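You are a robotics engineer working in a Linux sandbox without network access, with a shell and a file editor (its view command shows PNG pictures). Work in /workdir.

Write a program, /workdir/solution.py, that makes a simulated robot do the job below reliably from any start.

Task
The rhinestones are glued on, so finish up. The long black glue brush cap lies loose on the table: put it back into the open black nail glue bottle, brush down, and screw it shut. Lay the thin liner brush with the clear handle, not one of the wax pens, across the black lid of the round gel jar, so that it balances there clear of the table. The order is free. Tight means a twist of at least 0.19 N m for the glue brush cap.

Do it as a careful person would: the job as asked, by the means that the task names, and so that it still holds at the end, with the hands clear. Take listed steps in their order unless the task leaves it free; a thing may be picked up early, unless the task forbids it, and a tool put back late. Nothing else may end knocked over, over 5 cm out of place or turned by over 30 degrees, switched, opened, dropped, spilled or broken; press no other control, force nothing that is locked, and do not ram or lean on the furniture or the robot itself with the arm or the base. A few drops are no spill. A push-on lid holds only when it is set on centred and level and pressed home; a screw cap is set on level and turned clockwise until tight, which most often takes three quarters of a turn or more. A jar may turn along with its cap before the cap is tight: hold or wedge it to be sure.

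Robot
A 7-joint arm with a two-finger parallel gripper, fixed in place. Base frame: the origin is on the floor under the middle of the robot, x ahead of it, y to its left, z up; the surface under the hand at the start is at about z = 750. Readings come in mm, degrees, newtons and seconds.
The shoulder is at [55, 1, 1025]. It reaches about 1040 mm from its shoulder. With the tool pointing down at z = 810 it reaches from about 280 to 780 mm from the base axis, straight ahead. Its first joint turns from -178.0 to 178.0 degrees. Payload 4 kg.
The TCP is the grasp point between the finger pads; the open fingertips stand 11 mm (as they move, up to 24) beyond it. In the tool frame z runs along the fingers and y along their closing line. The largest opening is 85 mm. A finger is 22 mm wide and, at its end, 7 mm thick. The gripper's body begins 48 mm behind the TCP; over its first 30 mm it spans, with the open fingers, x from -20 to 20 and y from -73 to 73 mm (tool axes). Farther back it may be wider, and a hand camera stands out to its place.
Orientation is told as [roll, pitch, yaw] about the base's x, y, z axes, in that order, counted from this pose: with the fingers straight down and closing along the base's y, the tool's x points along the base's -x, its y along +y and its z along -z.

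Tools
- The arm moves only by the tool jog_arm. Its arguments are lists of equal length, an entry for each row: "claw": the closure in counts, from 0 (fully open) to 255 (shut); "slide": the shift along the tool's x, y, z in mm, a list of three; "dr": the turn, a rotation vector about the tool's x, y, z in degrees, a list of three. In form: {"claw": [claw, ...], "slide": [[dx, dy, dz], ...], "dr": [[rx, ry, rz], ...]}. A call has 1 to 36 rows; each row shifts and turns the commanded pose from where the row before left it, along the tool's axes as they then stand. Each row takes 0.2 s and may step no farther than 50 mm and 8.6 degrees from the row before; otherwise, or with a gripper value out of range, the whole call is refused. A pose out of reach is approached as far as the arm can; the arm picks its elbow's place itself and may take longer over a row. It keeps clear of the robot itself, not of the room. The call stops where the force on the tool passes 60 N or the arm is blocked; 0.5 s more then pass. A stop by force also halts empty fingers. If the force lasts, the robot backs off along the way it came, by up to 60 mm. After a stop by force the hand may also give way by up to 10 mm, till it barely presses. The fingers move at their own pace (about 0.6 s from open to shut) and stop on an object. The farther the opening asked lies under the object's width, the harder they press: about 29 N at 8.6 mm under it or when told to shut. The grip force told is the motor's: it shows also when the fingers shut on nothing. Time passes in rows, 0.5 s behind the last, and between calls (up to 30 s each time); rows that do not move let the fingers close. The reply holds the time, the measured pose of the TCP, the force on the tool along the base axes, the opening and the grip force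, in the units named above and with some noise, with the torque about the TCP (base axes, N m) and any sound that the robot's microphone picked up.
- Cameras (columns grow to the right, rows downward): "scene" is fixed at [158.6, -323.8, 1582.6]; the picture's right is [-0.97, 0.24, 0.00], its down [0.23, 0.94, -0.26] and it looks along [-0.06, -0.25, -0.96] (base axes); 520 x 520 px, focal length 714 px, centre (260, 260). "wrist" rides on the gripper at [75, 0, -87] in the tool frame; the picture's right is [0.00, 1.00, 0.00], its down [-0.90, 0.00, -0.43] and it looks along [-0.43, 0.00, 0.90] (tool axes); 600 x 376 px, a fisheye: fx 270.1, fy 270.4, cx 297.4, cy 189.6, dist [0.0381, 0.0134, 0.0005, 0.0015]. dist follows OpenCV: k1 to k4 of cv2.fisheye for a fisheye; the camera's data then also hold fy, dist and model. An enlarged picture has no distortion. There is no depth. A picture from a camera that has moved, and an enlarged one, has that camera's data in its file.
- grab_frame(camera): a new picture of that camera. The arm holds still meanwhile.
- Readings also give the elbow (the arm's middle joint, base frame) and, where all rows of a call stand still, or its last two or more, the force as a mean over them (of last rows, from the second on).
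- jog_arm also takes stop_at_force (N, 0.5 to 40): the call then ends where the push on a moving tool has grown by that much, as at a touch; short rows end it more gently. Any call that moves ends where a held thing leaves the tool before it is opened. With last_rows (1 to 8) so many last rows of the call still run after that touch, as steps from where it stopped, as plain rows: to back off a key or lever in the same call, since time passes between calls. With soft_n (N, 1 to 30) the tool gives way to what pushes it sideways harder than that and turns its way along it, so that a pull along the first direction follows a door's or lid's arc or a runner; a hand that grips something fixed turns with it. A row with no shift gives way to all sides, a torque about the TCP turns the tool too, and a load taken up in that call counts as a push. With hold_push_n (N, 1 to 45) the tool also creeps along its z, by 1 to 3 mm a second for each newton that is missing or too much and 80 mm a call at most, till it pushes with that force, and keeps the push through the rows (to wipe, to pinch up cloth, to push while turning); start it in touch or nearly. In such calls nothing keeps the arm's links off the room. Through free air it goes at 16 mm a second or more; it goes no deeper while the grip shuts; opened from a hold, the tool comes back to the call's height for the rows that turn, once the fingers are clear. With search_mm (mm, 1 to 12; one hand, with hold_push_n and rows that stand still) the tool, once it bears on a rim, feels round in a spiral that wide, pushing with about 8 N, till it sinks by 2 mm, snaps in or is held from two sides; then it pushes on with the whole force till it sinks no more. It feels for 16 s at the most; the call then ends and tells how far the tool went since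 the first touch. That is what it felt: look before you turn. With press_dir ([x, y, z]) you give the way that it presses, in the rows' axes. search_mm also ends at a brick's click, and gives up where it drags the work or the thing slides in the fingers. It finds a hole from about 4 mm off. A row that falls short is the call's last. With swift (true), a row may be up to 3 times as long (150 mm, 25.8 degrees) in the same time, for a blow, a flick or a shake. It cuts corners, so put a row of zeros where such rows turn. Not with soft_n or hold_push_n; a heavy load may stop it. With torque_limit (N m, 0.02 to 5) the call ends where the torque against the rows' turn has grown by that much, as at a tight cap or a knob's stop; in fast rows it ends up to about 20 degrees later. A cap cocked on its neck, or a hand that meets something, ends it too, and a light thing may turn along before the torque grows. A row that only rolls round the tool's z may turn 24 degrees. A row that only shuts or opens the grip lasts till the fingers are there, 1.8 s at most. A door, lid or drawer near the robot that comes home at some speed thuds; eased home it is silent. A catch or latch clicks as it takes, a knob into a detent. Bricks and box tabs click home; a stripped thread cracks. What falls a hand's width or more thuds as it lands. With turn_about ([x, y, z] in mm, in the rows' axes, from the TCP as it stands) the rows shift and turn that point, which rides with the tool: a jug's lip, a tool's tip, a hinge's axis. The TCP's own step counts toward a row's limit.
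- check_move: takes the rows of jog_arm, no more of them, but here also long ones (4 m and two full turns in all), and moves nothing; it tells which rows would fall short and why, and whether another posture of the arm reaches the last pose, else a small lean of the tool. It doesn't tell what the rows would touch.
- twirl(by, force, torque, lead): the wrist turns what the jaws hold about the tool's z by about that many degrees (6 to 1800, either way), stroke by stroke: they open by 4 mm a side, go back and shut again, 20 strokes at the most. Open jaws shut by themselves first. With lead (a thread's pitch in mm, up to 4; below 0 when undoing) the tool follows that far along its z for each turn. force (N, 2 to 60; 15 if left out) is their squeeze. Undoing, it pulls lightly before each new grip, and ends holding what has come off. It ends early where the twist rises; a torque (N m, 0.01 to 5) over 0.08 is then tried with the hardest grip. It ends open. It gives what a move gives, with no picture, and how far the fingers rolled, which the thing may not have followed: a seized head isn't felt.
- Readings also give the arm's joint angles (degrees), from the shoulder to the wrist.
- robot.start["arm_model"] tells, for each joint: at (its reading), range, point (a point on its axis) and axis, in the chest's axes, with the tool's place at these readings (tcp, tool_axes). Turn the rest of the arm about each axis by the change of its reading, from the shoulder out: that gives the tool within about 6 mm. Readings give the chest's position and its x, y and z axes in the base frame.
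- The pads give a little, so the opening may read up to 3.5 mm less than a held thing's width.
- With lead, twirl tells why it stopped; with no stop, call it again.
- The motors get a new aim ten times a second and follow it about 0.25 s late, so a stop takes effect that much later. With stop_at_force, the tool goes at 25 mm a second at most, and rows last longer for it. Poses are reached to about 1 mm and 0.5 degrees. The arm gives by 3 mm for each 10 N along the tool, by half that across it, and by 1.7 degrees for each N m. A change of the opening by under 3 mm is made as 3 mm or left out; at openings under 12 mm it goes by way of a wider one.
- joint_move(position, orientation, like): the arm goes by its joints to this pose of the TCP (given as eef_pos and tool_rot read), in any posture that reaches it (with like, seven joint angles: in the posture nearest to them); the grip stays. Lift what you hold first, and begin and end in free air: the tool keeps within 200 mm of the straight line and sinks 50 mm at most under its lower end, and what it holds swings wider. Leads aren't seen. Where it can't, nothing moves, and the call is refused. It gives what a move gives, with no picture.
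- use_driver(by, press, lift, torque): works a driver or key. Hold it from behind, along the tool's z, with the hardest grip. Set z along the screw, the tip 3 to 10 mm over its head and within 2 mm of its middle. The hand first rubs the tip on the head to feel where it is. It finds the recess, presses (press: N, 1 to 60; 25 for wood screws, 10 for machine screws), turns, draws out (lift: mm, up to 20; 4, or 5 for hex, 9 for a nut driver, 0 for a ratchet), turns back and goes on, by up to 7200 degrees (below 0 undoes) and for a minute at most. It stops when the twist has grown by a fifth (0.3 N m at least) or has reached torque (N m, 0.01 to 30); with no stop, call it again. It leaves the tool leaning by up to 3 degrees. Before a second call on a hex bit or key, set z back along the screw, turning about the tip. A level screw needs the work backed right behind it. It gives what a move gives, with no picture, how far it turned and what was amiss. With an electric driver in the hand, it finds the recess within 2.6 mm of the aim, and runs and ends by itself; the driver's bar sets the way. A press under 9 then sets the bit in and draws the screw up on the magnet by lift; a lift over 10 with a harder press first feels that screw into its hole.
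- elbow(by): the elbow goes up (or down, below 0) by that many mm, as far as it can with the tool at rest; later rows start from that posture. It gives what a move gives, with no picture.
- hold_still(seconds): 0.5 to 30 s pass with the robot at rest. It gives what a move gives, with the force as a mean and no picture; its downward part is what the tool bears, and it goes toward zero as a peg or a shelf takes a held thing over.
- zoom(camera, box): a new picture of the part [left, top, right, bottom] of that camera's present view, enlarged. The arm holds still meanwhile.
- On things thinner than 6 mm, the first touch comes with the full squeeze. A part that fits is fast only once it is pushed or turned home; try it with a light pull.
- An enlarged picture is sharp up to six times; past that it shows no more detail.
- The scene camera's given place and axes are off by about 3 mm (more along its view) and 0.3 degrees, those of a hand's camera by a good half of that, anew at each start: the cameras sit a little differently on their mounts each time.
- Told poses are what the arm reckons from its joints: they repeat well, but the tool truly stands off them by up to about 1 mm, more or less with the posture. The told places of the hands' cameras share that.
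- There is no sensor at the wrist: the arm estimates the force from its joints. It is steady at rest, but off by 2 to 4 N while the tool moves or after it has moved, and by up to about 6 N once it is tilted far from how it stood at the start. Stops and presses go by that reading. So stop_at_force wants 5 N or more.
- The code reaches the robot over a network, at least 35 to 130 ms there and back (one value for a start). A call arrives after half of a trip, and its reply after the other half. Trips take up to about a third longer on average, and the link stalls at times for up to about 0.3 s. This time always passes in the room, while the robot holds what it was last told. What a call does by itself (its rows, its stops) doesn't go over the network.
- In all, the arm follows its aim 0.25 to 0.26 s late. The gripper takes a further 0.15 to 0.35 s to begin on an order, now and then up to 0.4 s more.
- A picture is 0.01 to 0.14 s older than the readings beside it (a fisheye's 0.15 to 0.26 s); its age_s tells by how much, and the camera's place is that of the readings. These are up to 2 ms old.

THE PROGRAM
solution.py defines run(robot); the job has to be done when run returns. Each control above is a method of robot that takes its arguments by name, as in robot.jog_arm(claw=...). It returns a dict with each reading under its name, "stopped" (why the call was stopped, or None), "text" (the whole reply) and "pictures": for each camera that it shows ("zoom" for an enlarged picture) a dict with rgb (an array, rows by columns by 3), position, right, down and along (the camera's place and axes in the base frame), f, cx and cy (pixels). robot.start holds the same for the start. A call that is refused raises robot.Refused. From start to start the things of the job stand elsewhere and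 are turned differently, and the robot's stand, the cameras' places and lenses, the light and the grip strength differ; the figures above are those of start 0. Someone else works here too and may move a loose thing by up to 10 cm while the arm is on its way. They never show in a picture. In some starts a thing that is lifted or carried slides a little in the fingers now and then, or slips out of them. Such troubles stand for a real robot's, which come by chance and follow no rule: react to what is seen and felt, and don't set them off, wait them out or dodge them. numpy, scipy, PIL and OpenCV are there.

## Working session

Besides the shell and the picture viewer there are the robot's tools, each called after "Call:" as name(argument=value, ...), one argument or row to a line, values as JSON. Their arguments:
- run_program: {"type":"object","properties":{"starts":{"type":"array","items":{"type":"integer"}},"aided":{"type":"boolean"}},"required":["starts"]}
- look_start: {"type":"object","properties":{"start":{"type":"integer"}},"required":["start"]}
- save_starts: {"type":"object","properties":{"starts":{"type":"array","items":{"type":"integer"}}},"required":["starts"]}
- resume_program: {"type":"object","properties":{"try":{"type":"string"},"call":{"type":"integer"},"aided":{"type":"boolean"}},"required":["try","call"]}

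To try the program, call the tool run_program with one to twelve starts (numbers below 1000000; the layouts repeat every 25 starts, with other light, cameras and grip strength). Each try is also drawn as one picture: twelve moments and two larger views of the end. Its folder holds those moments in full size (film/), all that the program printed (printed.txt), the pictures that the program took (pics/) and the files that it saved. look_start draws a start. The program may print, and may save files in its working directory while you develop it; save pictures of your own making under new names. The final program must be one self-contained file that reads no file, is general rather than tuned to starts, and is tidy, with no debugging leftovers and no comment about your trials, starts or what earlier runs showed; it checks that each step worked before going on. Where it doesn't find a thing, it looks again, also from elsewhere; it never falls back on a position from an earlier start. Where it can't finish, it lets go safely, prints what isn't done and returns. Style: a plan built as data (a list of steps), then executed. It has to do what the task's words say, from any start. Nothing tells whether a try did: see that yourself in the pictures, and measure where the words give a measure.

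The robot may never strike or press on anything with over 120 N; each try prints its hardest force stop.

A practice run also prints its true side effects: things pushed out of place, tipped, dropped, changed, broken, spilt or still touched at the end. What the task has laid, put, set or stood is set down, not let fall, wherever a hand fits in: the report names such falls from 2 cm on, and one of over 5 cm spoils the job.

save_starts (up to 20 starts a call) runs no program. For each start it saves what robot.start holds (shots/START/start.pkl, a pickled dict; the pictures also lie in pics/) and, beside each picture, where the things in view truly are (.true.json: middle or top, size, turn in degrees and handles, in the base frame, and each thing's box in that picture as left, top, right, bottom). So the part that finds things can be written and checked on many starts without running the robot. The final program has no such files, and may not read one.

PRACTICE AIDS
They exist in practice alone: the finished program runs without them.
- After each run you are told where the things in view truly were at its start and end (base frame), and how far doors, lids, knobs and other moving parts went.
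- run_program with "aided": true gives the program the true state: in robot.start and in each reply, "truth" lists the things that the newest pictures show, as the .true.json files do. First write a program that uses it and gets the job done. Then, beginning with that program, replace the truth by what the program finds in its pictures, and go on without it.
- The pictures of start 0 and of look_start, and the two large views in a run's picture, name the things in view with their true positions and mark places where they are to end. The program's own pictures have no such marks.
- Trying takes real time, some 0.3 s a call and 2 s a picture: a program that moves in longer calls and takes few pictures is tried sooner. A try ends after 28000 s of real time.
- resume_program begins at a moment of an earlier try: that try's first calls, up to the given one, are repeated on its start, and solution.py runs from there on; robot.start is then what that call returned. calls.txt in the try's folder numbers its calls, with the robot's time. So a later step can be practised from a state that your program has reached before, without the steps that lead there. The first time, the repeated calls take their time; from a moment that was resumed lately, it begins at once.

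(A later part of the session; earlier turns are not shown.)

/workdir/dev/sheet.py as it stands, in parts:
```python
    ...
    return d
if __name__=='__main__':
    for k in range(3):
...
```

View /workdir/dev/sheet0.png

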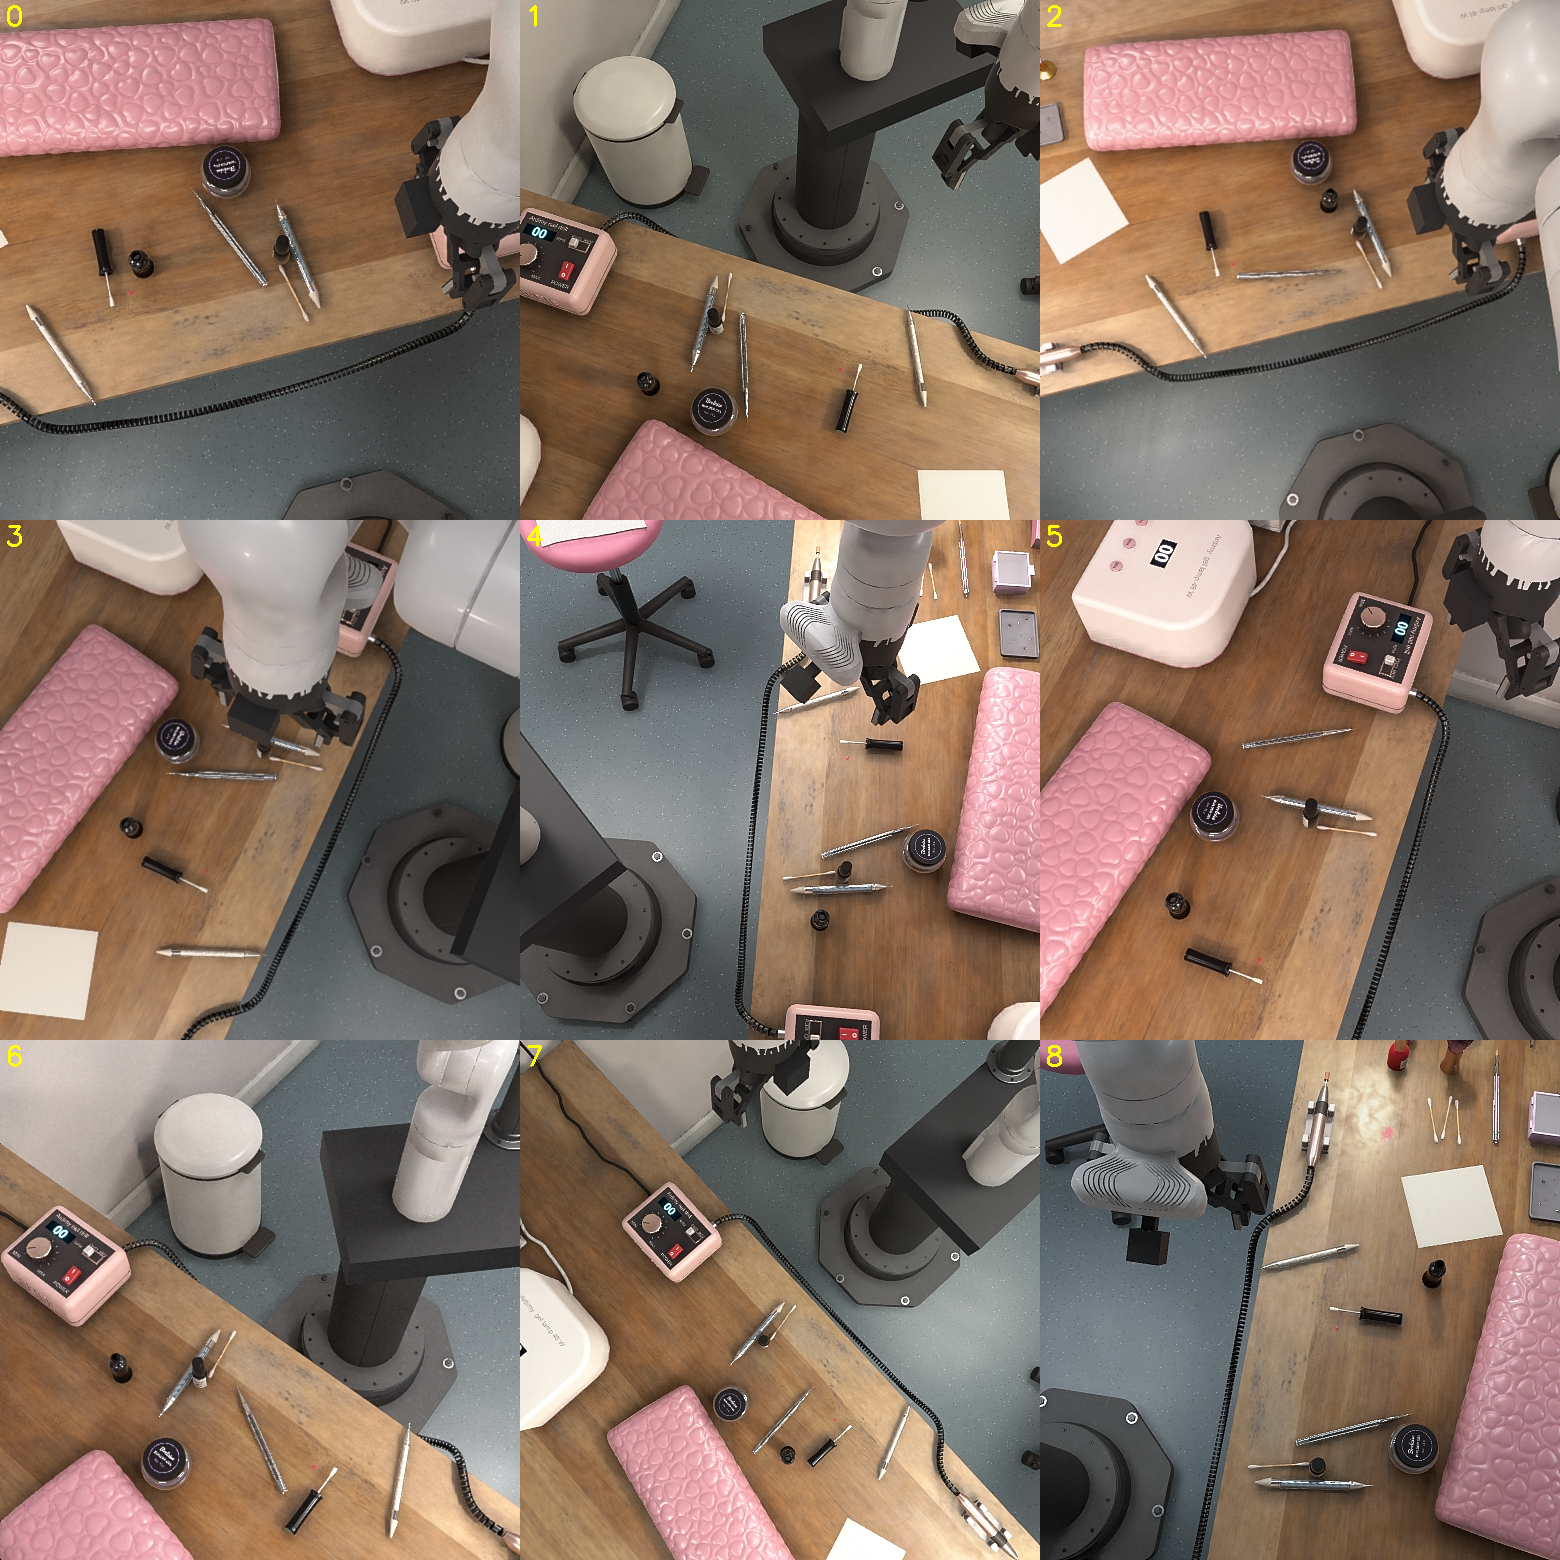

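View /workdir/dev/sheet1.png

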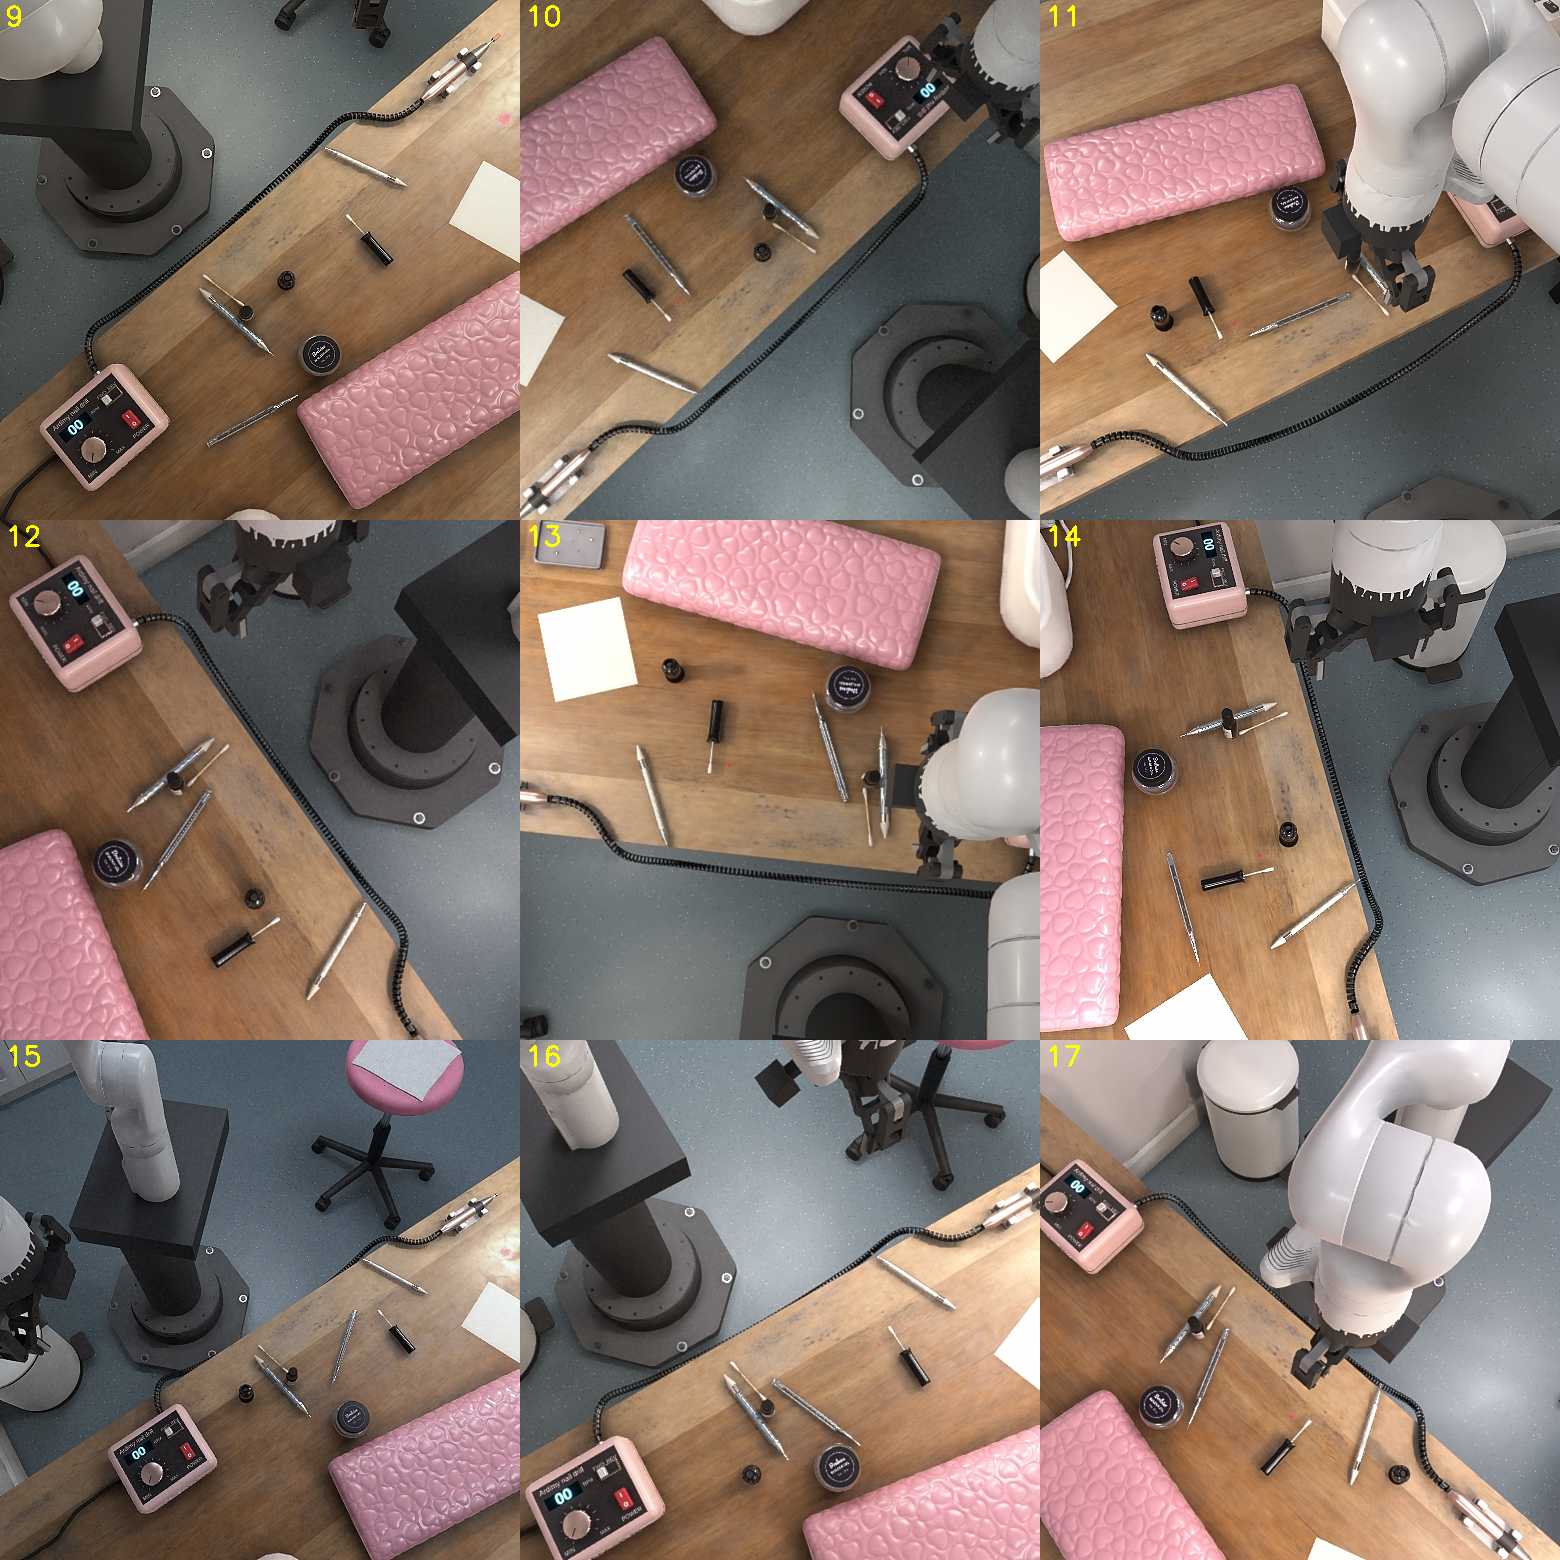

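View /workdir/dev/sheet2.png

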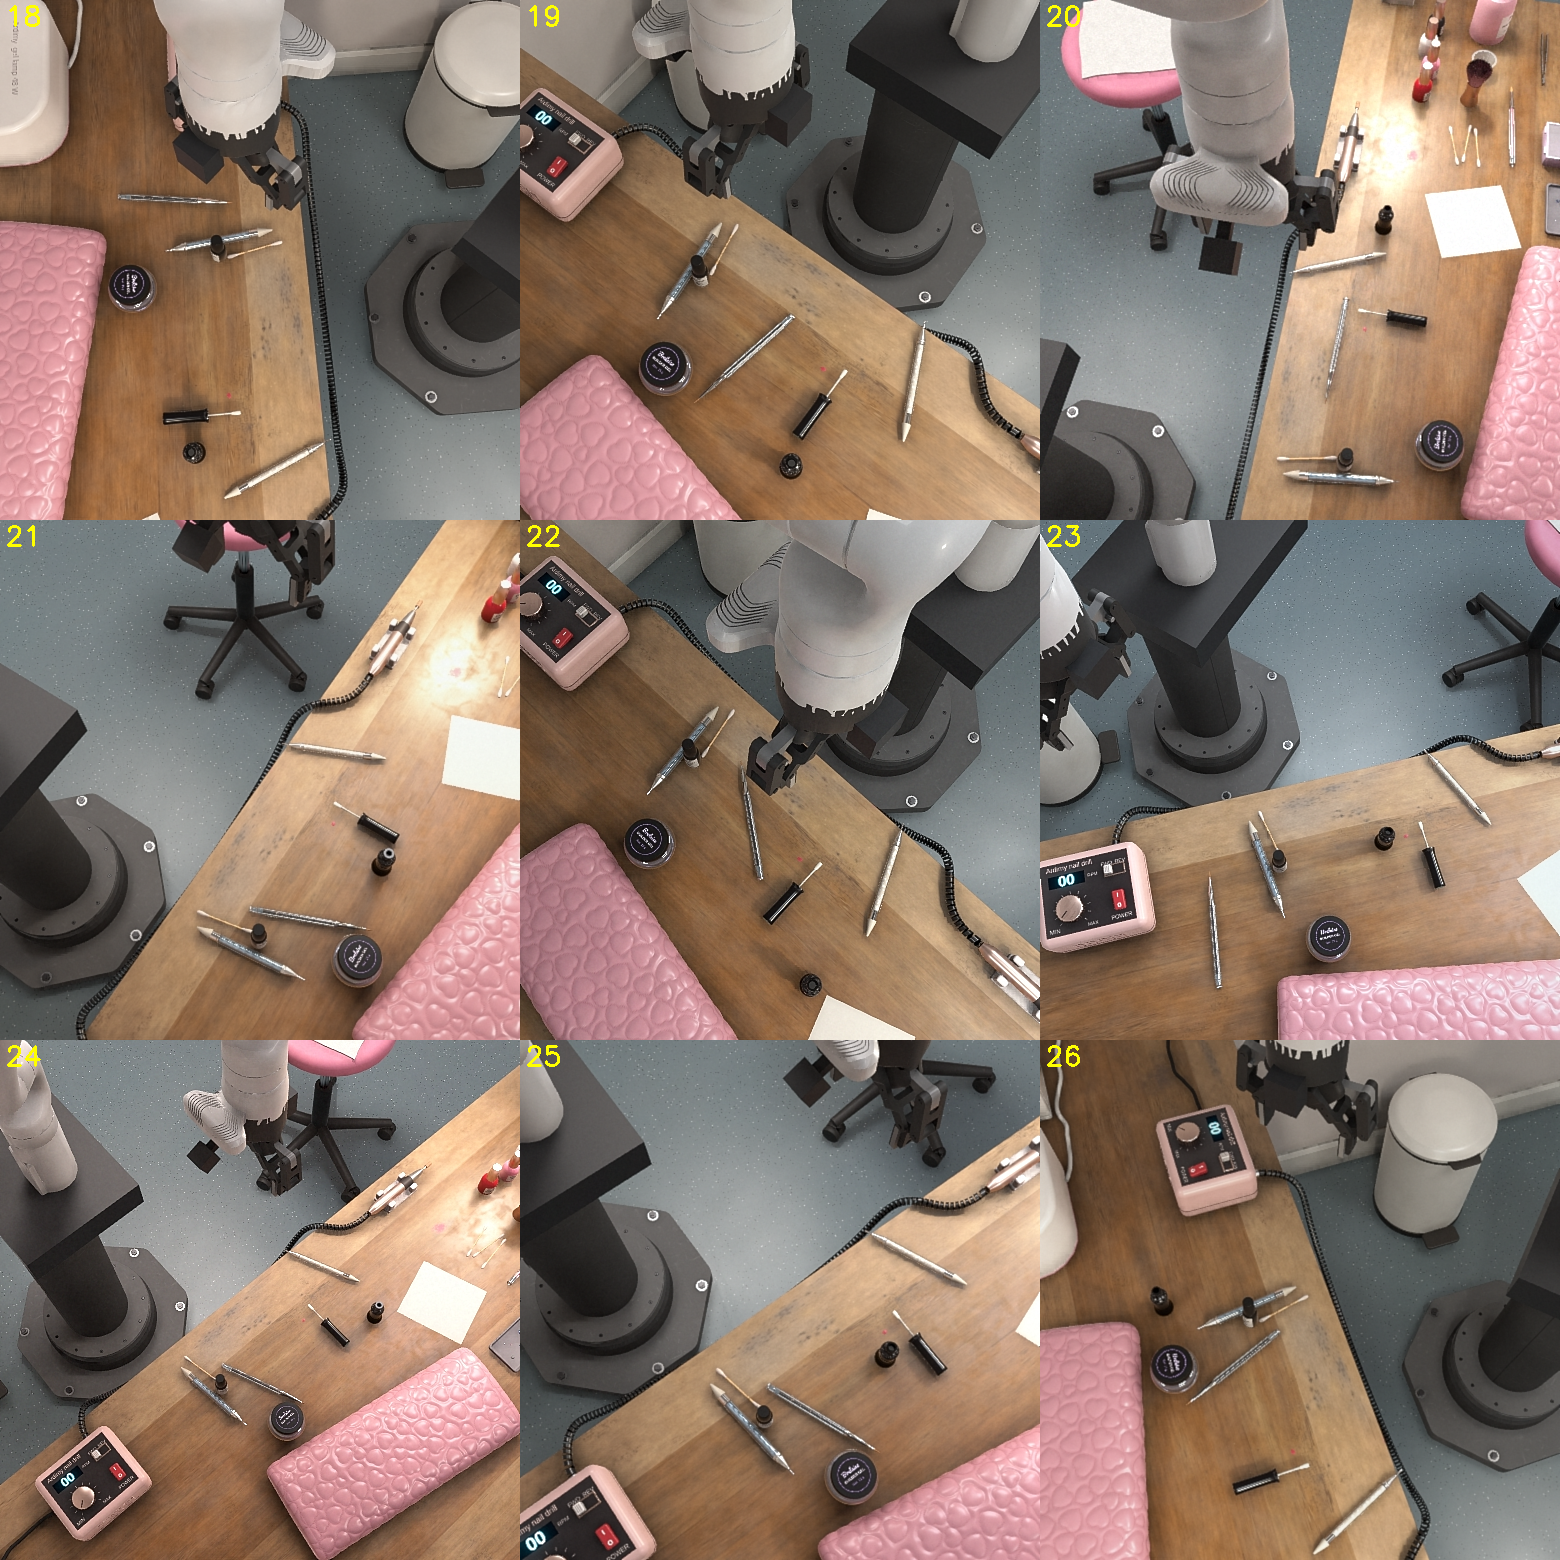

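```bash
cd /workdir; cat > dev/lib0.py <<'E'
import numpy as np, cv2, pickle, os
from scipy.spatial.transform import Rotation as Rot
R0=np.diag([-1.,1,-1])
def rot_of(rpy): return Rot.from_euler('xyz',rpy,degrees=True).as_matrix()@R0
def rpy_of(R): return Rot.from_matrix(R@R0).as_euler('xyz',degrees=True)
def rv(v): return Rot.from_rotvec(np.asarray(v,float),degrees=True).as_matrix()
def down(yaw): return rot_of([0,0,yaw])
class Arm:
    def __init__(s,robot):
        s.r=robot; s.claw=0; s.take(robot.start); s.n=0
    def take(s,o):
        s.o=o
        if 'eef_pos' in o:
            s.p=np.array(o['eef_pos'],float); s.R=rot_of(o['tool_rot'])
        return o
    def rows(s,p,R,step=40,ang=8):
        d=np.asarray(p,float)-s.p; w=Rot.from_matrix(s.R.T@R).as_rotvec(degrees=True)
        n=max(1,int(np.ceil(max(np.linalg.norm(d)/step,np.linalg.norm(w)/ang))))
        sl=[];dr=[];Rc=s.R
        for i in range(n):
            sl.append((Rc.T@d/n).tolist()); dr.append((w/n).tolist()); Rc=Rc@rv(w/n)
        return sl,dr
    def go(s,p,R=None,step=40,ang=8,**k):
        R=s.R if R is None else R
        sl,dr=s.rows(p,R,step,ang)
        for i in range(0,len(sl),36):
            o=s.take(s.r.jog_arm(claw=[s.claw]*len(sl[i:i+36]),slide=sl[i:i+36],dr=dr[i:i+36],**k))
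            if o['stopped']: break
        print('go',np.round(p,1),'err',np.round(s.p-p,2),np.round(Rot.from_matrix(s.R@R.T).as_rotvec(degrees=True),2),'F',o['contact_force'],'gap',o['finger_gap'],o['stopped'],'q',o['joint angles'])
        return o
    def grip(s,c,n=1):
        s.claw=int(c); o=s.take(s.r.jog_arm(claw=[s.claw]*n,slide=[[0,0,0]]*n,dr=[[0,0,0]]*n))
        print('grip',c,o['finger_gap'],o['gripper_force'],o['contact_force']); return o
def project(c,P):
    d=np.asarray(P,float)-c['position']; x=d@c['right']; y=d@c['down']; z=d@c['along']
    if c.get('model')=='fisheye':
        r=np.hypot(x,y)+1e-9; t=np.arctan2(r,z); k=c['dist']; td=t*(1+k[0]*t**2+k[1]*t**4+k[2]*t**6+k[3]*t**8)
        return np.stack([c['cx']+c['f']*td*x/r,c['cy']+c['fy']*td*y/r],-1)
    return np.stack([c['cx']+c['f']*x/z,c['cy']+c.get('fy',c['f'])*y/z],-1)
def zoom_at(robot,cam,name,P,half):
    u,v=project(cam,P); h,w=cam['rgb'].shape[:2]
    u=np.clip(u,half,w-half); v=np.clip(v,half,h-half)
    o=robot.zoom(camera=name,box=[int(u-half),int(v-half),int(u+half),int(v+half)])
    return o
def T(o,name):
    for t in o['truth']:
        if t['name']==name: return t
E
cat > dev/e1.py <<'E'
def run(robot):
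    a=Arm(robot); s=robot.start
    print(os.getcwd(), type(s['truth']), [t['name'] for t in s['truth']])
    sc=s['pictures']['scene']
    pl={n:np.array(T(s,n)['centre']) for n in ['nail glue bottle','glue brush cap','liner brush','gel jar lid']}
    for n,P in pl.items():
        o=zoom_at(robot,sc,'scene',P,45 if n!='liner brush' else 70)
        print(o.keys(), o['text']); print({k:(v if k!='rgb' else v.shape) for k,v in o['pictures']['zoom'].items()})
    for n,P in pl.items():
        o=a.go(np.array([P[0]+20,P[1],860.]),down(0))
        print(o['text'], o['pictures'].keys())
        w=o['pictures'].get('wrist') or robot.grab_frame(camera='wrist')['pictures']['wrist']
        o=zoom_at(robot,w,'wrist',P,70 if n!='liner brush' else 120)
        print(o['text']); print({k:(v if k!='rgb' else v.shape) for k,v in o['pictures']['zoom'].items()})
    for c in (50,100,150,180,200,215,230,255):
        a.grip(c)
    robot.grab_frame(camera='wrist')
E
cat dev/lib0.py dev/e1.py > solution.py
```

```text
(no output)
```

Call:
run_program(
  starts=[0],
  aided=true,
)

```text
start 0: the program ran to its end; ended at 17 s after 25 calls; force stops 0; side effects: none; picture: runs/004_start0/film.png
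truly, at the start (base frame, mm): nail glue bottle middle [237.0, -559.0, 778.0], turned -118.0 degrees; liner brush middle [131.0, -574.0, 755.0], turned -67.0 degrees; gel jar lid middle [116.0, -646.0, 789.0], turned 0.0 degrees; direction slider middle [-140.0, -503.0, 825.0], slid to 0.0 (shut 0.0, open 14.0); drill power switch middle [-132.0, -543.0, 822.0], turned to -13.0 degrees (shut -13.0, open 13.0); primer brush cap middle [75.0, -533.0, 787.0], turned 8.0 degrees; speed dial middle [-191.0, -542.0, 826.0], turned to 0.0 degrees (shut 0.0, open 270.0); nail drill control box middle [-170.0, -525.0, 785.0], turned 0.0 degrees; primer bottle middle [75.0, -533.0, 774.0], turned 8.0 degrees; blue wax pen middle [56.0, -533.0, 756.0], turned 97.0 degrees; cotton swab middle [71.0, -486.0, 752.0], turned 102.0 degrees; builder gel jar middle [116.0, -646.0, 770.0], turned 0.0 degrees; coiled cord middle [161.0, -405.0, 678.0]; glue brush cap middle [280.0, -567.0, 759.0], turned 0.0 degrees; gel curing lamp middle [-180.0, -825.0, 800.0], turned 0.0 degrees
truly, at the end (base frame, mm): nail glue bottle middle [237.0, -559.0, 778.0], turned -118.0 degrees; liner brush middle [131.0, -574.0, 755.0], turned -67.0 degrees; gel jar lid middle [116.0, -646.0, 789.0], turned 0.0 degrees; builder gel jar middle [116.0, -646.0, 770.0], turned 0.0 degrees; primer brush cap middle [75.0, -533.0, 787.0], turned 8.0 degrees; primer bottle middle [75.0, -533.0, 774.0], turned 8.0 degrees; blue wax pen middle [56.0, -533.0, 756.0], turned 97.0 degrees; glue brush cap middle [280.0, -567.0, 759.0], turned 0.0 degrees; quilted arm rest middle [216.0, -792.0, 772.0]; cotton swab middle [71.0, -486.0, 752.0], turned 102.0 degrees; drill power switch middle [-132.0, -543.0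, 822.0], turned to -13.0 degrees (shut -13.0, open 13.0); pearl wax pen middle [349.0, -480.0, 755.0], turned -67.0 degrees; coiled cord middle [161.0, -405.0, 678.0]; direction slider middle [-140.0, -503.0, 825.0], slid to 0.0 (shut 0.0, open 14.0); nail drill control box middle [-170.0, -525.0, 785.0], turned 0.0 degrees; paper towel middle [460.0, -669.0, 751.0], its own corners [[531.0, -706.0, 750.0], [531.0, -706.0, 751.0], [427.0, -741.0, 751.0], [427.0, -741.0, 750.0]], 53% lying open
truly, parts that move: direction slider slides from 0 (shut) to 14 (open) mm: 0 at the start, 0 to 0 on the way, 0 at the end; drill power switch turns from -13 (shut) to 13 (open) degrees: -13 at the start, -13 to -13 on the way, -13 at the end; speed dial turns from 0 (shut) to 270 (open) degrees: 0 at the start, 0 to 0 on the way, 0 at the end
bout the tool's z of: [80.0, -320.0]
chest position: [-0.1, 0.1, 1025.0]
chest axes: [[1.0, 0.0, 0.0], [0.0, 1.0, 0.0], [0.0, 0.0, 1.0]] dict_keys([])
3.99 times; it has an f, cx and cy of its own
{'position': array([ 222.9, -566.3,  947.3]), 'right': array([-0.e+00,  1.e+00, -4.e-04]), 'down': array([9.028e-01, 2.000e-04, 4.301e-01]), 'along': array([ 4.301e-01, -3.000e-04, -9.028e-01]), 'f': 1077.1, 'cx': 306.2, 'cy': 476.7, 'age_s': 0.222, 'rgb': (600, 600, 3)}
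go [ 151. -574.  860.] err [ 0.7 -0.1 -0.2] [ 0.2 -0.5  0. ] F [0.3, 0.2, -0.8] gap 85.1 None q [-81.4, 46.3, -0.1, 71.6, -0.5, 62.3, -98.4]
time: 5.9
eef_pos: [151.7, -574.1, 859.8]
tool_rot: [0.2, -0.5, 0.0]
contact_force: [0.3, 0.2, -0.8]
wrist_torque: [-0.23, 0.02, 0.06]
finger_gap: 85.1
gripper_force: 0.0
joint angles: [-81.4, 46.3, -0.1, 71.6, -0.5, 62.3, -98.4]
elbow: [99.9, -300.9, 1316.1]
joints allow a turn about the tool's z of: [110.0, -310.0]
chest position: [-0.1, 0.1, 1025.0]
chest axes: [[1.0, 0.0, 0.0], [0.0, 1.0, 0.0], [0.0, 0.0, 1.0]] dict_keys([])
2.08 times; it has an f, cx and cy of its own
{'position': array([  75.1, -574.7,  946.3]), 'right': array([8.0e-04, 1.0e+00, 3.1e-03]), 'down': array([ 0.8997, -0.002 ,  0.4366]), 'along': array([ 0.4366,  0.0024, -0.8997]), 'f': 561.7, 'cx': 301.0, 'cy': 422.7, 'age_s': 0.236, 'rgb': (600, 600, 3)}
go [ 136. -646.  860.] err [-0.6  0.6 -0.3] [0.  0.3 0. ] F [0.5, 1.7, -0.8] gap 85.1 None q [-83.6, 56.0, -0.6, 50.8, 0.8, 73.2, -97.1]
time: 7.2
eef_pos: [135.4, -645.4, 859.7]
tool_rot: [0.0, 0.3, 0.0]
contact_force: [0.5, 1.7, -0.8]
wrist_torque: [-0.27, 0.15, -0.16]
finger_gap: 85.1
gripper_force: 0.1
joint angles: [-83.6, 56.0, -0.6, 50.8, 0.8, 73.2, -97.1]
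elbow: [94.0, -346.9, 1259.9]
joints allow a turn about the tool's z of: [90.0, -290.0]
chest position: [-0.1, 0.1, 1025.0]
chest axes: [[1.0, 0.0, 0.0], [0.0, 1.0, 0.0], [0.0, 0.0, 1.0]] dict_keys([])
4.04 times; it has an f, cx and cy of its own
{'position': array([  60.4, -645. ,  946.7]), 'right': array([ 1.e-04,  1.e+00, -2.e-03]), 'down': array([9.048e-01, 8.000e-04, 4.258e-01]), 'along': array([ 0.4258, -0.0019, -0.9048]), 'f': 1090.5, 'cx': 306.0, 'cy': 421.0, 'age_s': 0.231, 'rgb': (600, 600, 3)}
grip 50 68.3 0.1 [0.9, 0.9, -0.2]
grip 100 52.4 0.1 [0.9, 1.0, -0.2]
grip 150 35.2 0.1 [0.9, 0.9, -0.2]
grip 180 25.3 0.0 [0.9, 1.0, -0.1]
grip 200 17.9 0.1 [0.8, 0.9, -0.1]
grip 215 13.1 0.2 [0.9, 1.0, -0.2]
grip 230 8.5 0.0 [0.9, 0.9, -0.2]
grip 255 0.0 23.3 [0.8, 0.9, -0.2]
```

```bash
cd /workdir; ls runs/004_start0 runs/004_start0/pics; head -40 runs/004_start0/printed.txt | cut -c1-400; cat runs/004_start0/calls.txt | cut -c1-200; cat > dev/mont.py <<'E'
import sys,cv2,numpy as np
def mont(files,out,cols=4,size=400):
    ims=[]
    for f in files:
        im=cv2.imread(f) if isinstance(f,str) else f
        s=size/max(im.shape[:2]); im=cv2.resize(im,None,fx=s,fy=s,interpolation=cv2.INTER_AREA if s<1 else cv2.INTER_CUBIC)
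        c=np.zeros((size,size,3),np.uint8); c[:im.shape[0],:im.shape[1]]=im[:size,:size]
        if isinstance(f,str): cv2.putText(c,f.split('/')[-1][:-4],(3,14),0,0.45,(0,255,255),1)
        ims.append(c)
    while len(ims)%cols: ims.append(np.zeros((size,size,3),np.uint8))
    cv2.imwrite(out,np.vstack([np.hstack(ims[i:i+cols]) for i in range(0,len(ims),cols)]))
if __name__=='__main__':
    mont(sys.argv[4:],sys.argv[1],int(sys.argv[2]),int(sys.argv[3]))
E
python3 dev/mont.py dev/m.png 4 480 runs/004_start0/pics/*zoom*.png
```

```text
runs/004_start0:
calls.txt
film
film.png
pics
printed.txt
solution.py

runs/004_start0/pics:
000_scene.json
000_scene.png
000_wrist.json
000_wrist.png
001_zoom.json
001_zoom.png
002_zoom.json
002_zoom.png
003_zoom.json
003_zoom.png
004_zoom.json
004_zoom.png
006_wrist.json
006_wrist.png
007_zoom.json
007_zoom.png
009_wrist.json
009_wrist.png
010_zoom.json
010_zoom.png
013_wrist.json
013_wrist.png
014_zoom.json
014_zoom.png
016_wrist.json
016_wrist.png
017_zoom.json
017_zoom.png
028_wrist.json
028_wrist.png
/workdir/runs/004_start0 <class 'list'> ['nail glue bottle', 'liner brush', 'gel jar lid', 'direction slider', 'drill power switch', 'primer brush cap', 'speed dial', 'nail drill control box', 'primer bottle', 'blue wax pen', 'cotton swab', 'builder gel jar', 'coiled cord', 'glue brush cap', 'gel curing lamp']
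dict_keys(['stopped', 'text', '5.78 times; it has an f, cx and cy of its own', 'truth', 'pictures']) 5.78 times; it has an f, cx and cy of its own
{'position': array([ 158.6, -323.8, 1582.6]), 'right': array([-0.9705,  0.2412,  0.    ]), 'down': array([ 0.2327,  0.9364, -0.2625]), 'along': array([-0.0633, -0.2548, -0.9649]), 'f': 4127.3, 'cx': 924.4, 'cy': 219.6, 'age_s': 0.032, 'rgb': (520, 520, 3)}
dict_keys(['stopped', 'text', '5.78 times; it has an f, cx and cy of its own', 'truth', 'pictures']) 5.78 times; it has an f, cx and cy of its own
{'position': array([ 158.6, -323.8, 1582.6]), 'right': array([-0.9705,  0.2412,  0.    ]), 'down': array([ 0.2327,  0.9364, -0.2625]), 'along': array([-0.0633, -0.2548, -0.9649]), 'f': 4127.3, 'cx': 1120.9, 'cy': 179.1, 'age_s': 0.015, 'rgb': (520, 520, 3)}
dict_keys(['stopped', 'text', '3.71 times; it has an f, cx and cy of its own', 'truth', 'pictures']) 3.71 times; it has an f, cx and cy of its own
{'position': array([ 158.6, -323.8, 1582.6]), 'right': array([-0.9705,  0.2412,  0.    ]), 'down': array([ 0.2327,  0.9364, -0.2625]), 'along': array([-0.0633, -0.2548, -0.9649]), 'f': 2653.3, 'cx': 364.0, 'cy': 334.3, 'age_s': 0.032, 'rgb': (520, 520, 3)}
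dict_keys(['stopped', 'text', '5.78 times; it has an f, cx and cy of its own', 'truth', 'pictures']) 5.78 times; it has an f, cx and cy of its own
{'position': array([ 158.6, -323.8, 1582.6]), 'right': array([-0.9705,  0.2412,  0.    ]), 'down': array([ 0.2327,  0.9364, -0.2625]), 'along': array([-0.0633, -0.2548, -0.9649]), 'f': 4127.3, 'cx': 439.1, 'cy': 762.7, 'age_s': 0.015, 'rgb': (520, 520, 3)}
go [ 257. -559.  860.] err [ 0.8 -0.6 -0.3] [0.  0.2 0. ] F [0.2, 0.7, 0.8] gap 85.1 None q [-70.5, 47.8, 0.1, 68.3, 0.1, 64.0, -109.4]
time: 3.0
eef_pos: [257.8, -559.6, 859.7]
tool_rot: [0.0, 0.2, 0.0]
contact_force: [0.2, 0.7, 0.8]
wrist_torque: [-0.32, 0.05, 0.03]
finger_gap: 85.1
gripper_force: 0.1
joint angles: [-70.5, 47.8, 0.1, 68.3, 0.1, 64.0, -109.4]
elbow: [159.1, -296.0, 1308.0]
joints allow a turn about the tool's z of: [90.0, -320.0]
chest position: [-0.1, 0.0, 1025.0]
chest axes: [[1.0, 0.0, 0.0], [0.0, 1.0, 0.0001], [0.0, -0.0001, 1.0]] dict_keys([])
4.01 times; it has an f, cx and cy of its own
{'position': array([ 181.9, -559.1,  946.5]), 'right': array([-8.e-04,  1.e+00,  0.e+00]), 'down': array([9.030e-01, 7.000e-04, 4.298e-01]), 'along': array([ 4.298e-01,  5.000e-04, -9.030e-01]), 'f': 1082.4, 'cx': 301.8, 'cy': 455.2, 'age_s': 0.217, 'rgb': (600, 600, 3)}
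go [ 300. -567.  860.] err [-1.2  0.8  0.1] [0.  0.2 0. ] F [-0.2, 1.3, -0.6] gap 85.1 None q [-66.8, 50.6, 0.8, 62.3, -0.5, 67.2, -112.5]
time: 4.2
eef_pos: [298.8, -566.2, 860.1]
tool_rot: [0.0, 0.2, 0.0]
contact_force: [-0.2, 1.3, -0.6]
wrist_torque: [-0.35, -0.01, 0.0]
finger_gap: 85.1
gripper_force: 0.0
joint angles: [-66.8, 50.6, 0.8, 62.3, -0.5, 67.2, -112.5]
elbow: [183.1, -300.9, 1292.0]
joints allow a turn about the tool's z of: [80.0, -320.0]
chest position: [-0.1, 0.1, 1025.0]
chest axes: [[1.0, 0.0, 0.0], [0.0, 1.0, 0.0], [0.0, 0.0, 1.0]] dict_keys([])
3.99 times; it has an f, cx and cy of its own
{'position': array([ 222.9, -566.3,  947.3]), 'right': array([-0.e+00,  1.e+00, -4.e-04]), 'down': array([9.028e-01, 2.000e-04, 4.301e-01]), 'along': array([ 4.301e-01, -3.000e-04, -9.028e-01]), 'f': 1077.1, 'cx': 306.2, 'cy': 476.7, 'age_s': 0.222, 'rgb': (600, 600, 3)}
go [ 151. -574.  860.] err [ 0.7 -0.1 -0.2] [ 0.2 -0.5  0. ] F [0.3, 0.2, -0.8] gap 85.1 None q [-81.4, 46.3, -0.1, 71.6, -0.5, 62.3, -98.4]
1 0.1 s zoom
2 0.2 s zoom
3 0.4 s zoom
4 0.5 s zoom
5 3.0 s jog_arm
6 3.0 s grab_frame
7 3.2 s zoom
8 4.2 s jog_arm
9 4.3 s grab_frame
10 4.4 s zoom
11 5.9 s jog_arm
12 6.0 s grab_frame
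13 6.1 s zoom
14 7.2 s jog_arm
15 7.3 s grab_frame
16 7.4 s zoom
17 8.8 s jog_arm
18 10.0 s jog_arm
19 11.3 s jog_arm
20 12.3 s jog_arm
21 13.5 s jog_arm
22 14.8 s jog_arm
23 16.0 s jog_arm
24 17.0 s jog_arm
25 17.1 s grab_frame
```

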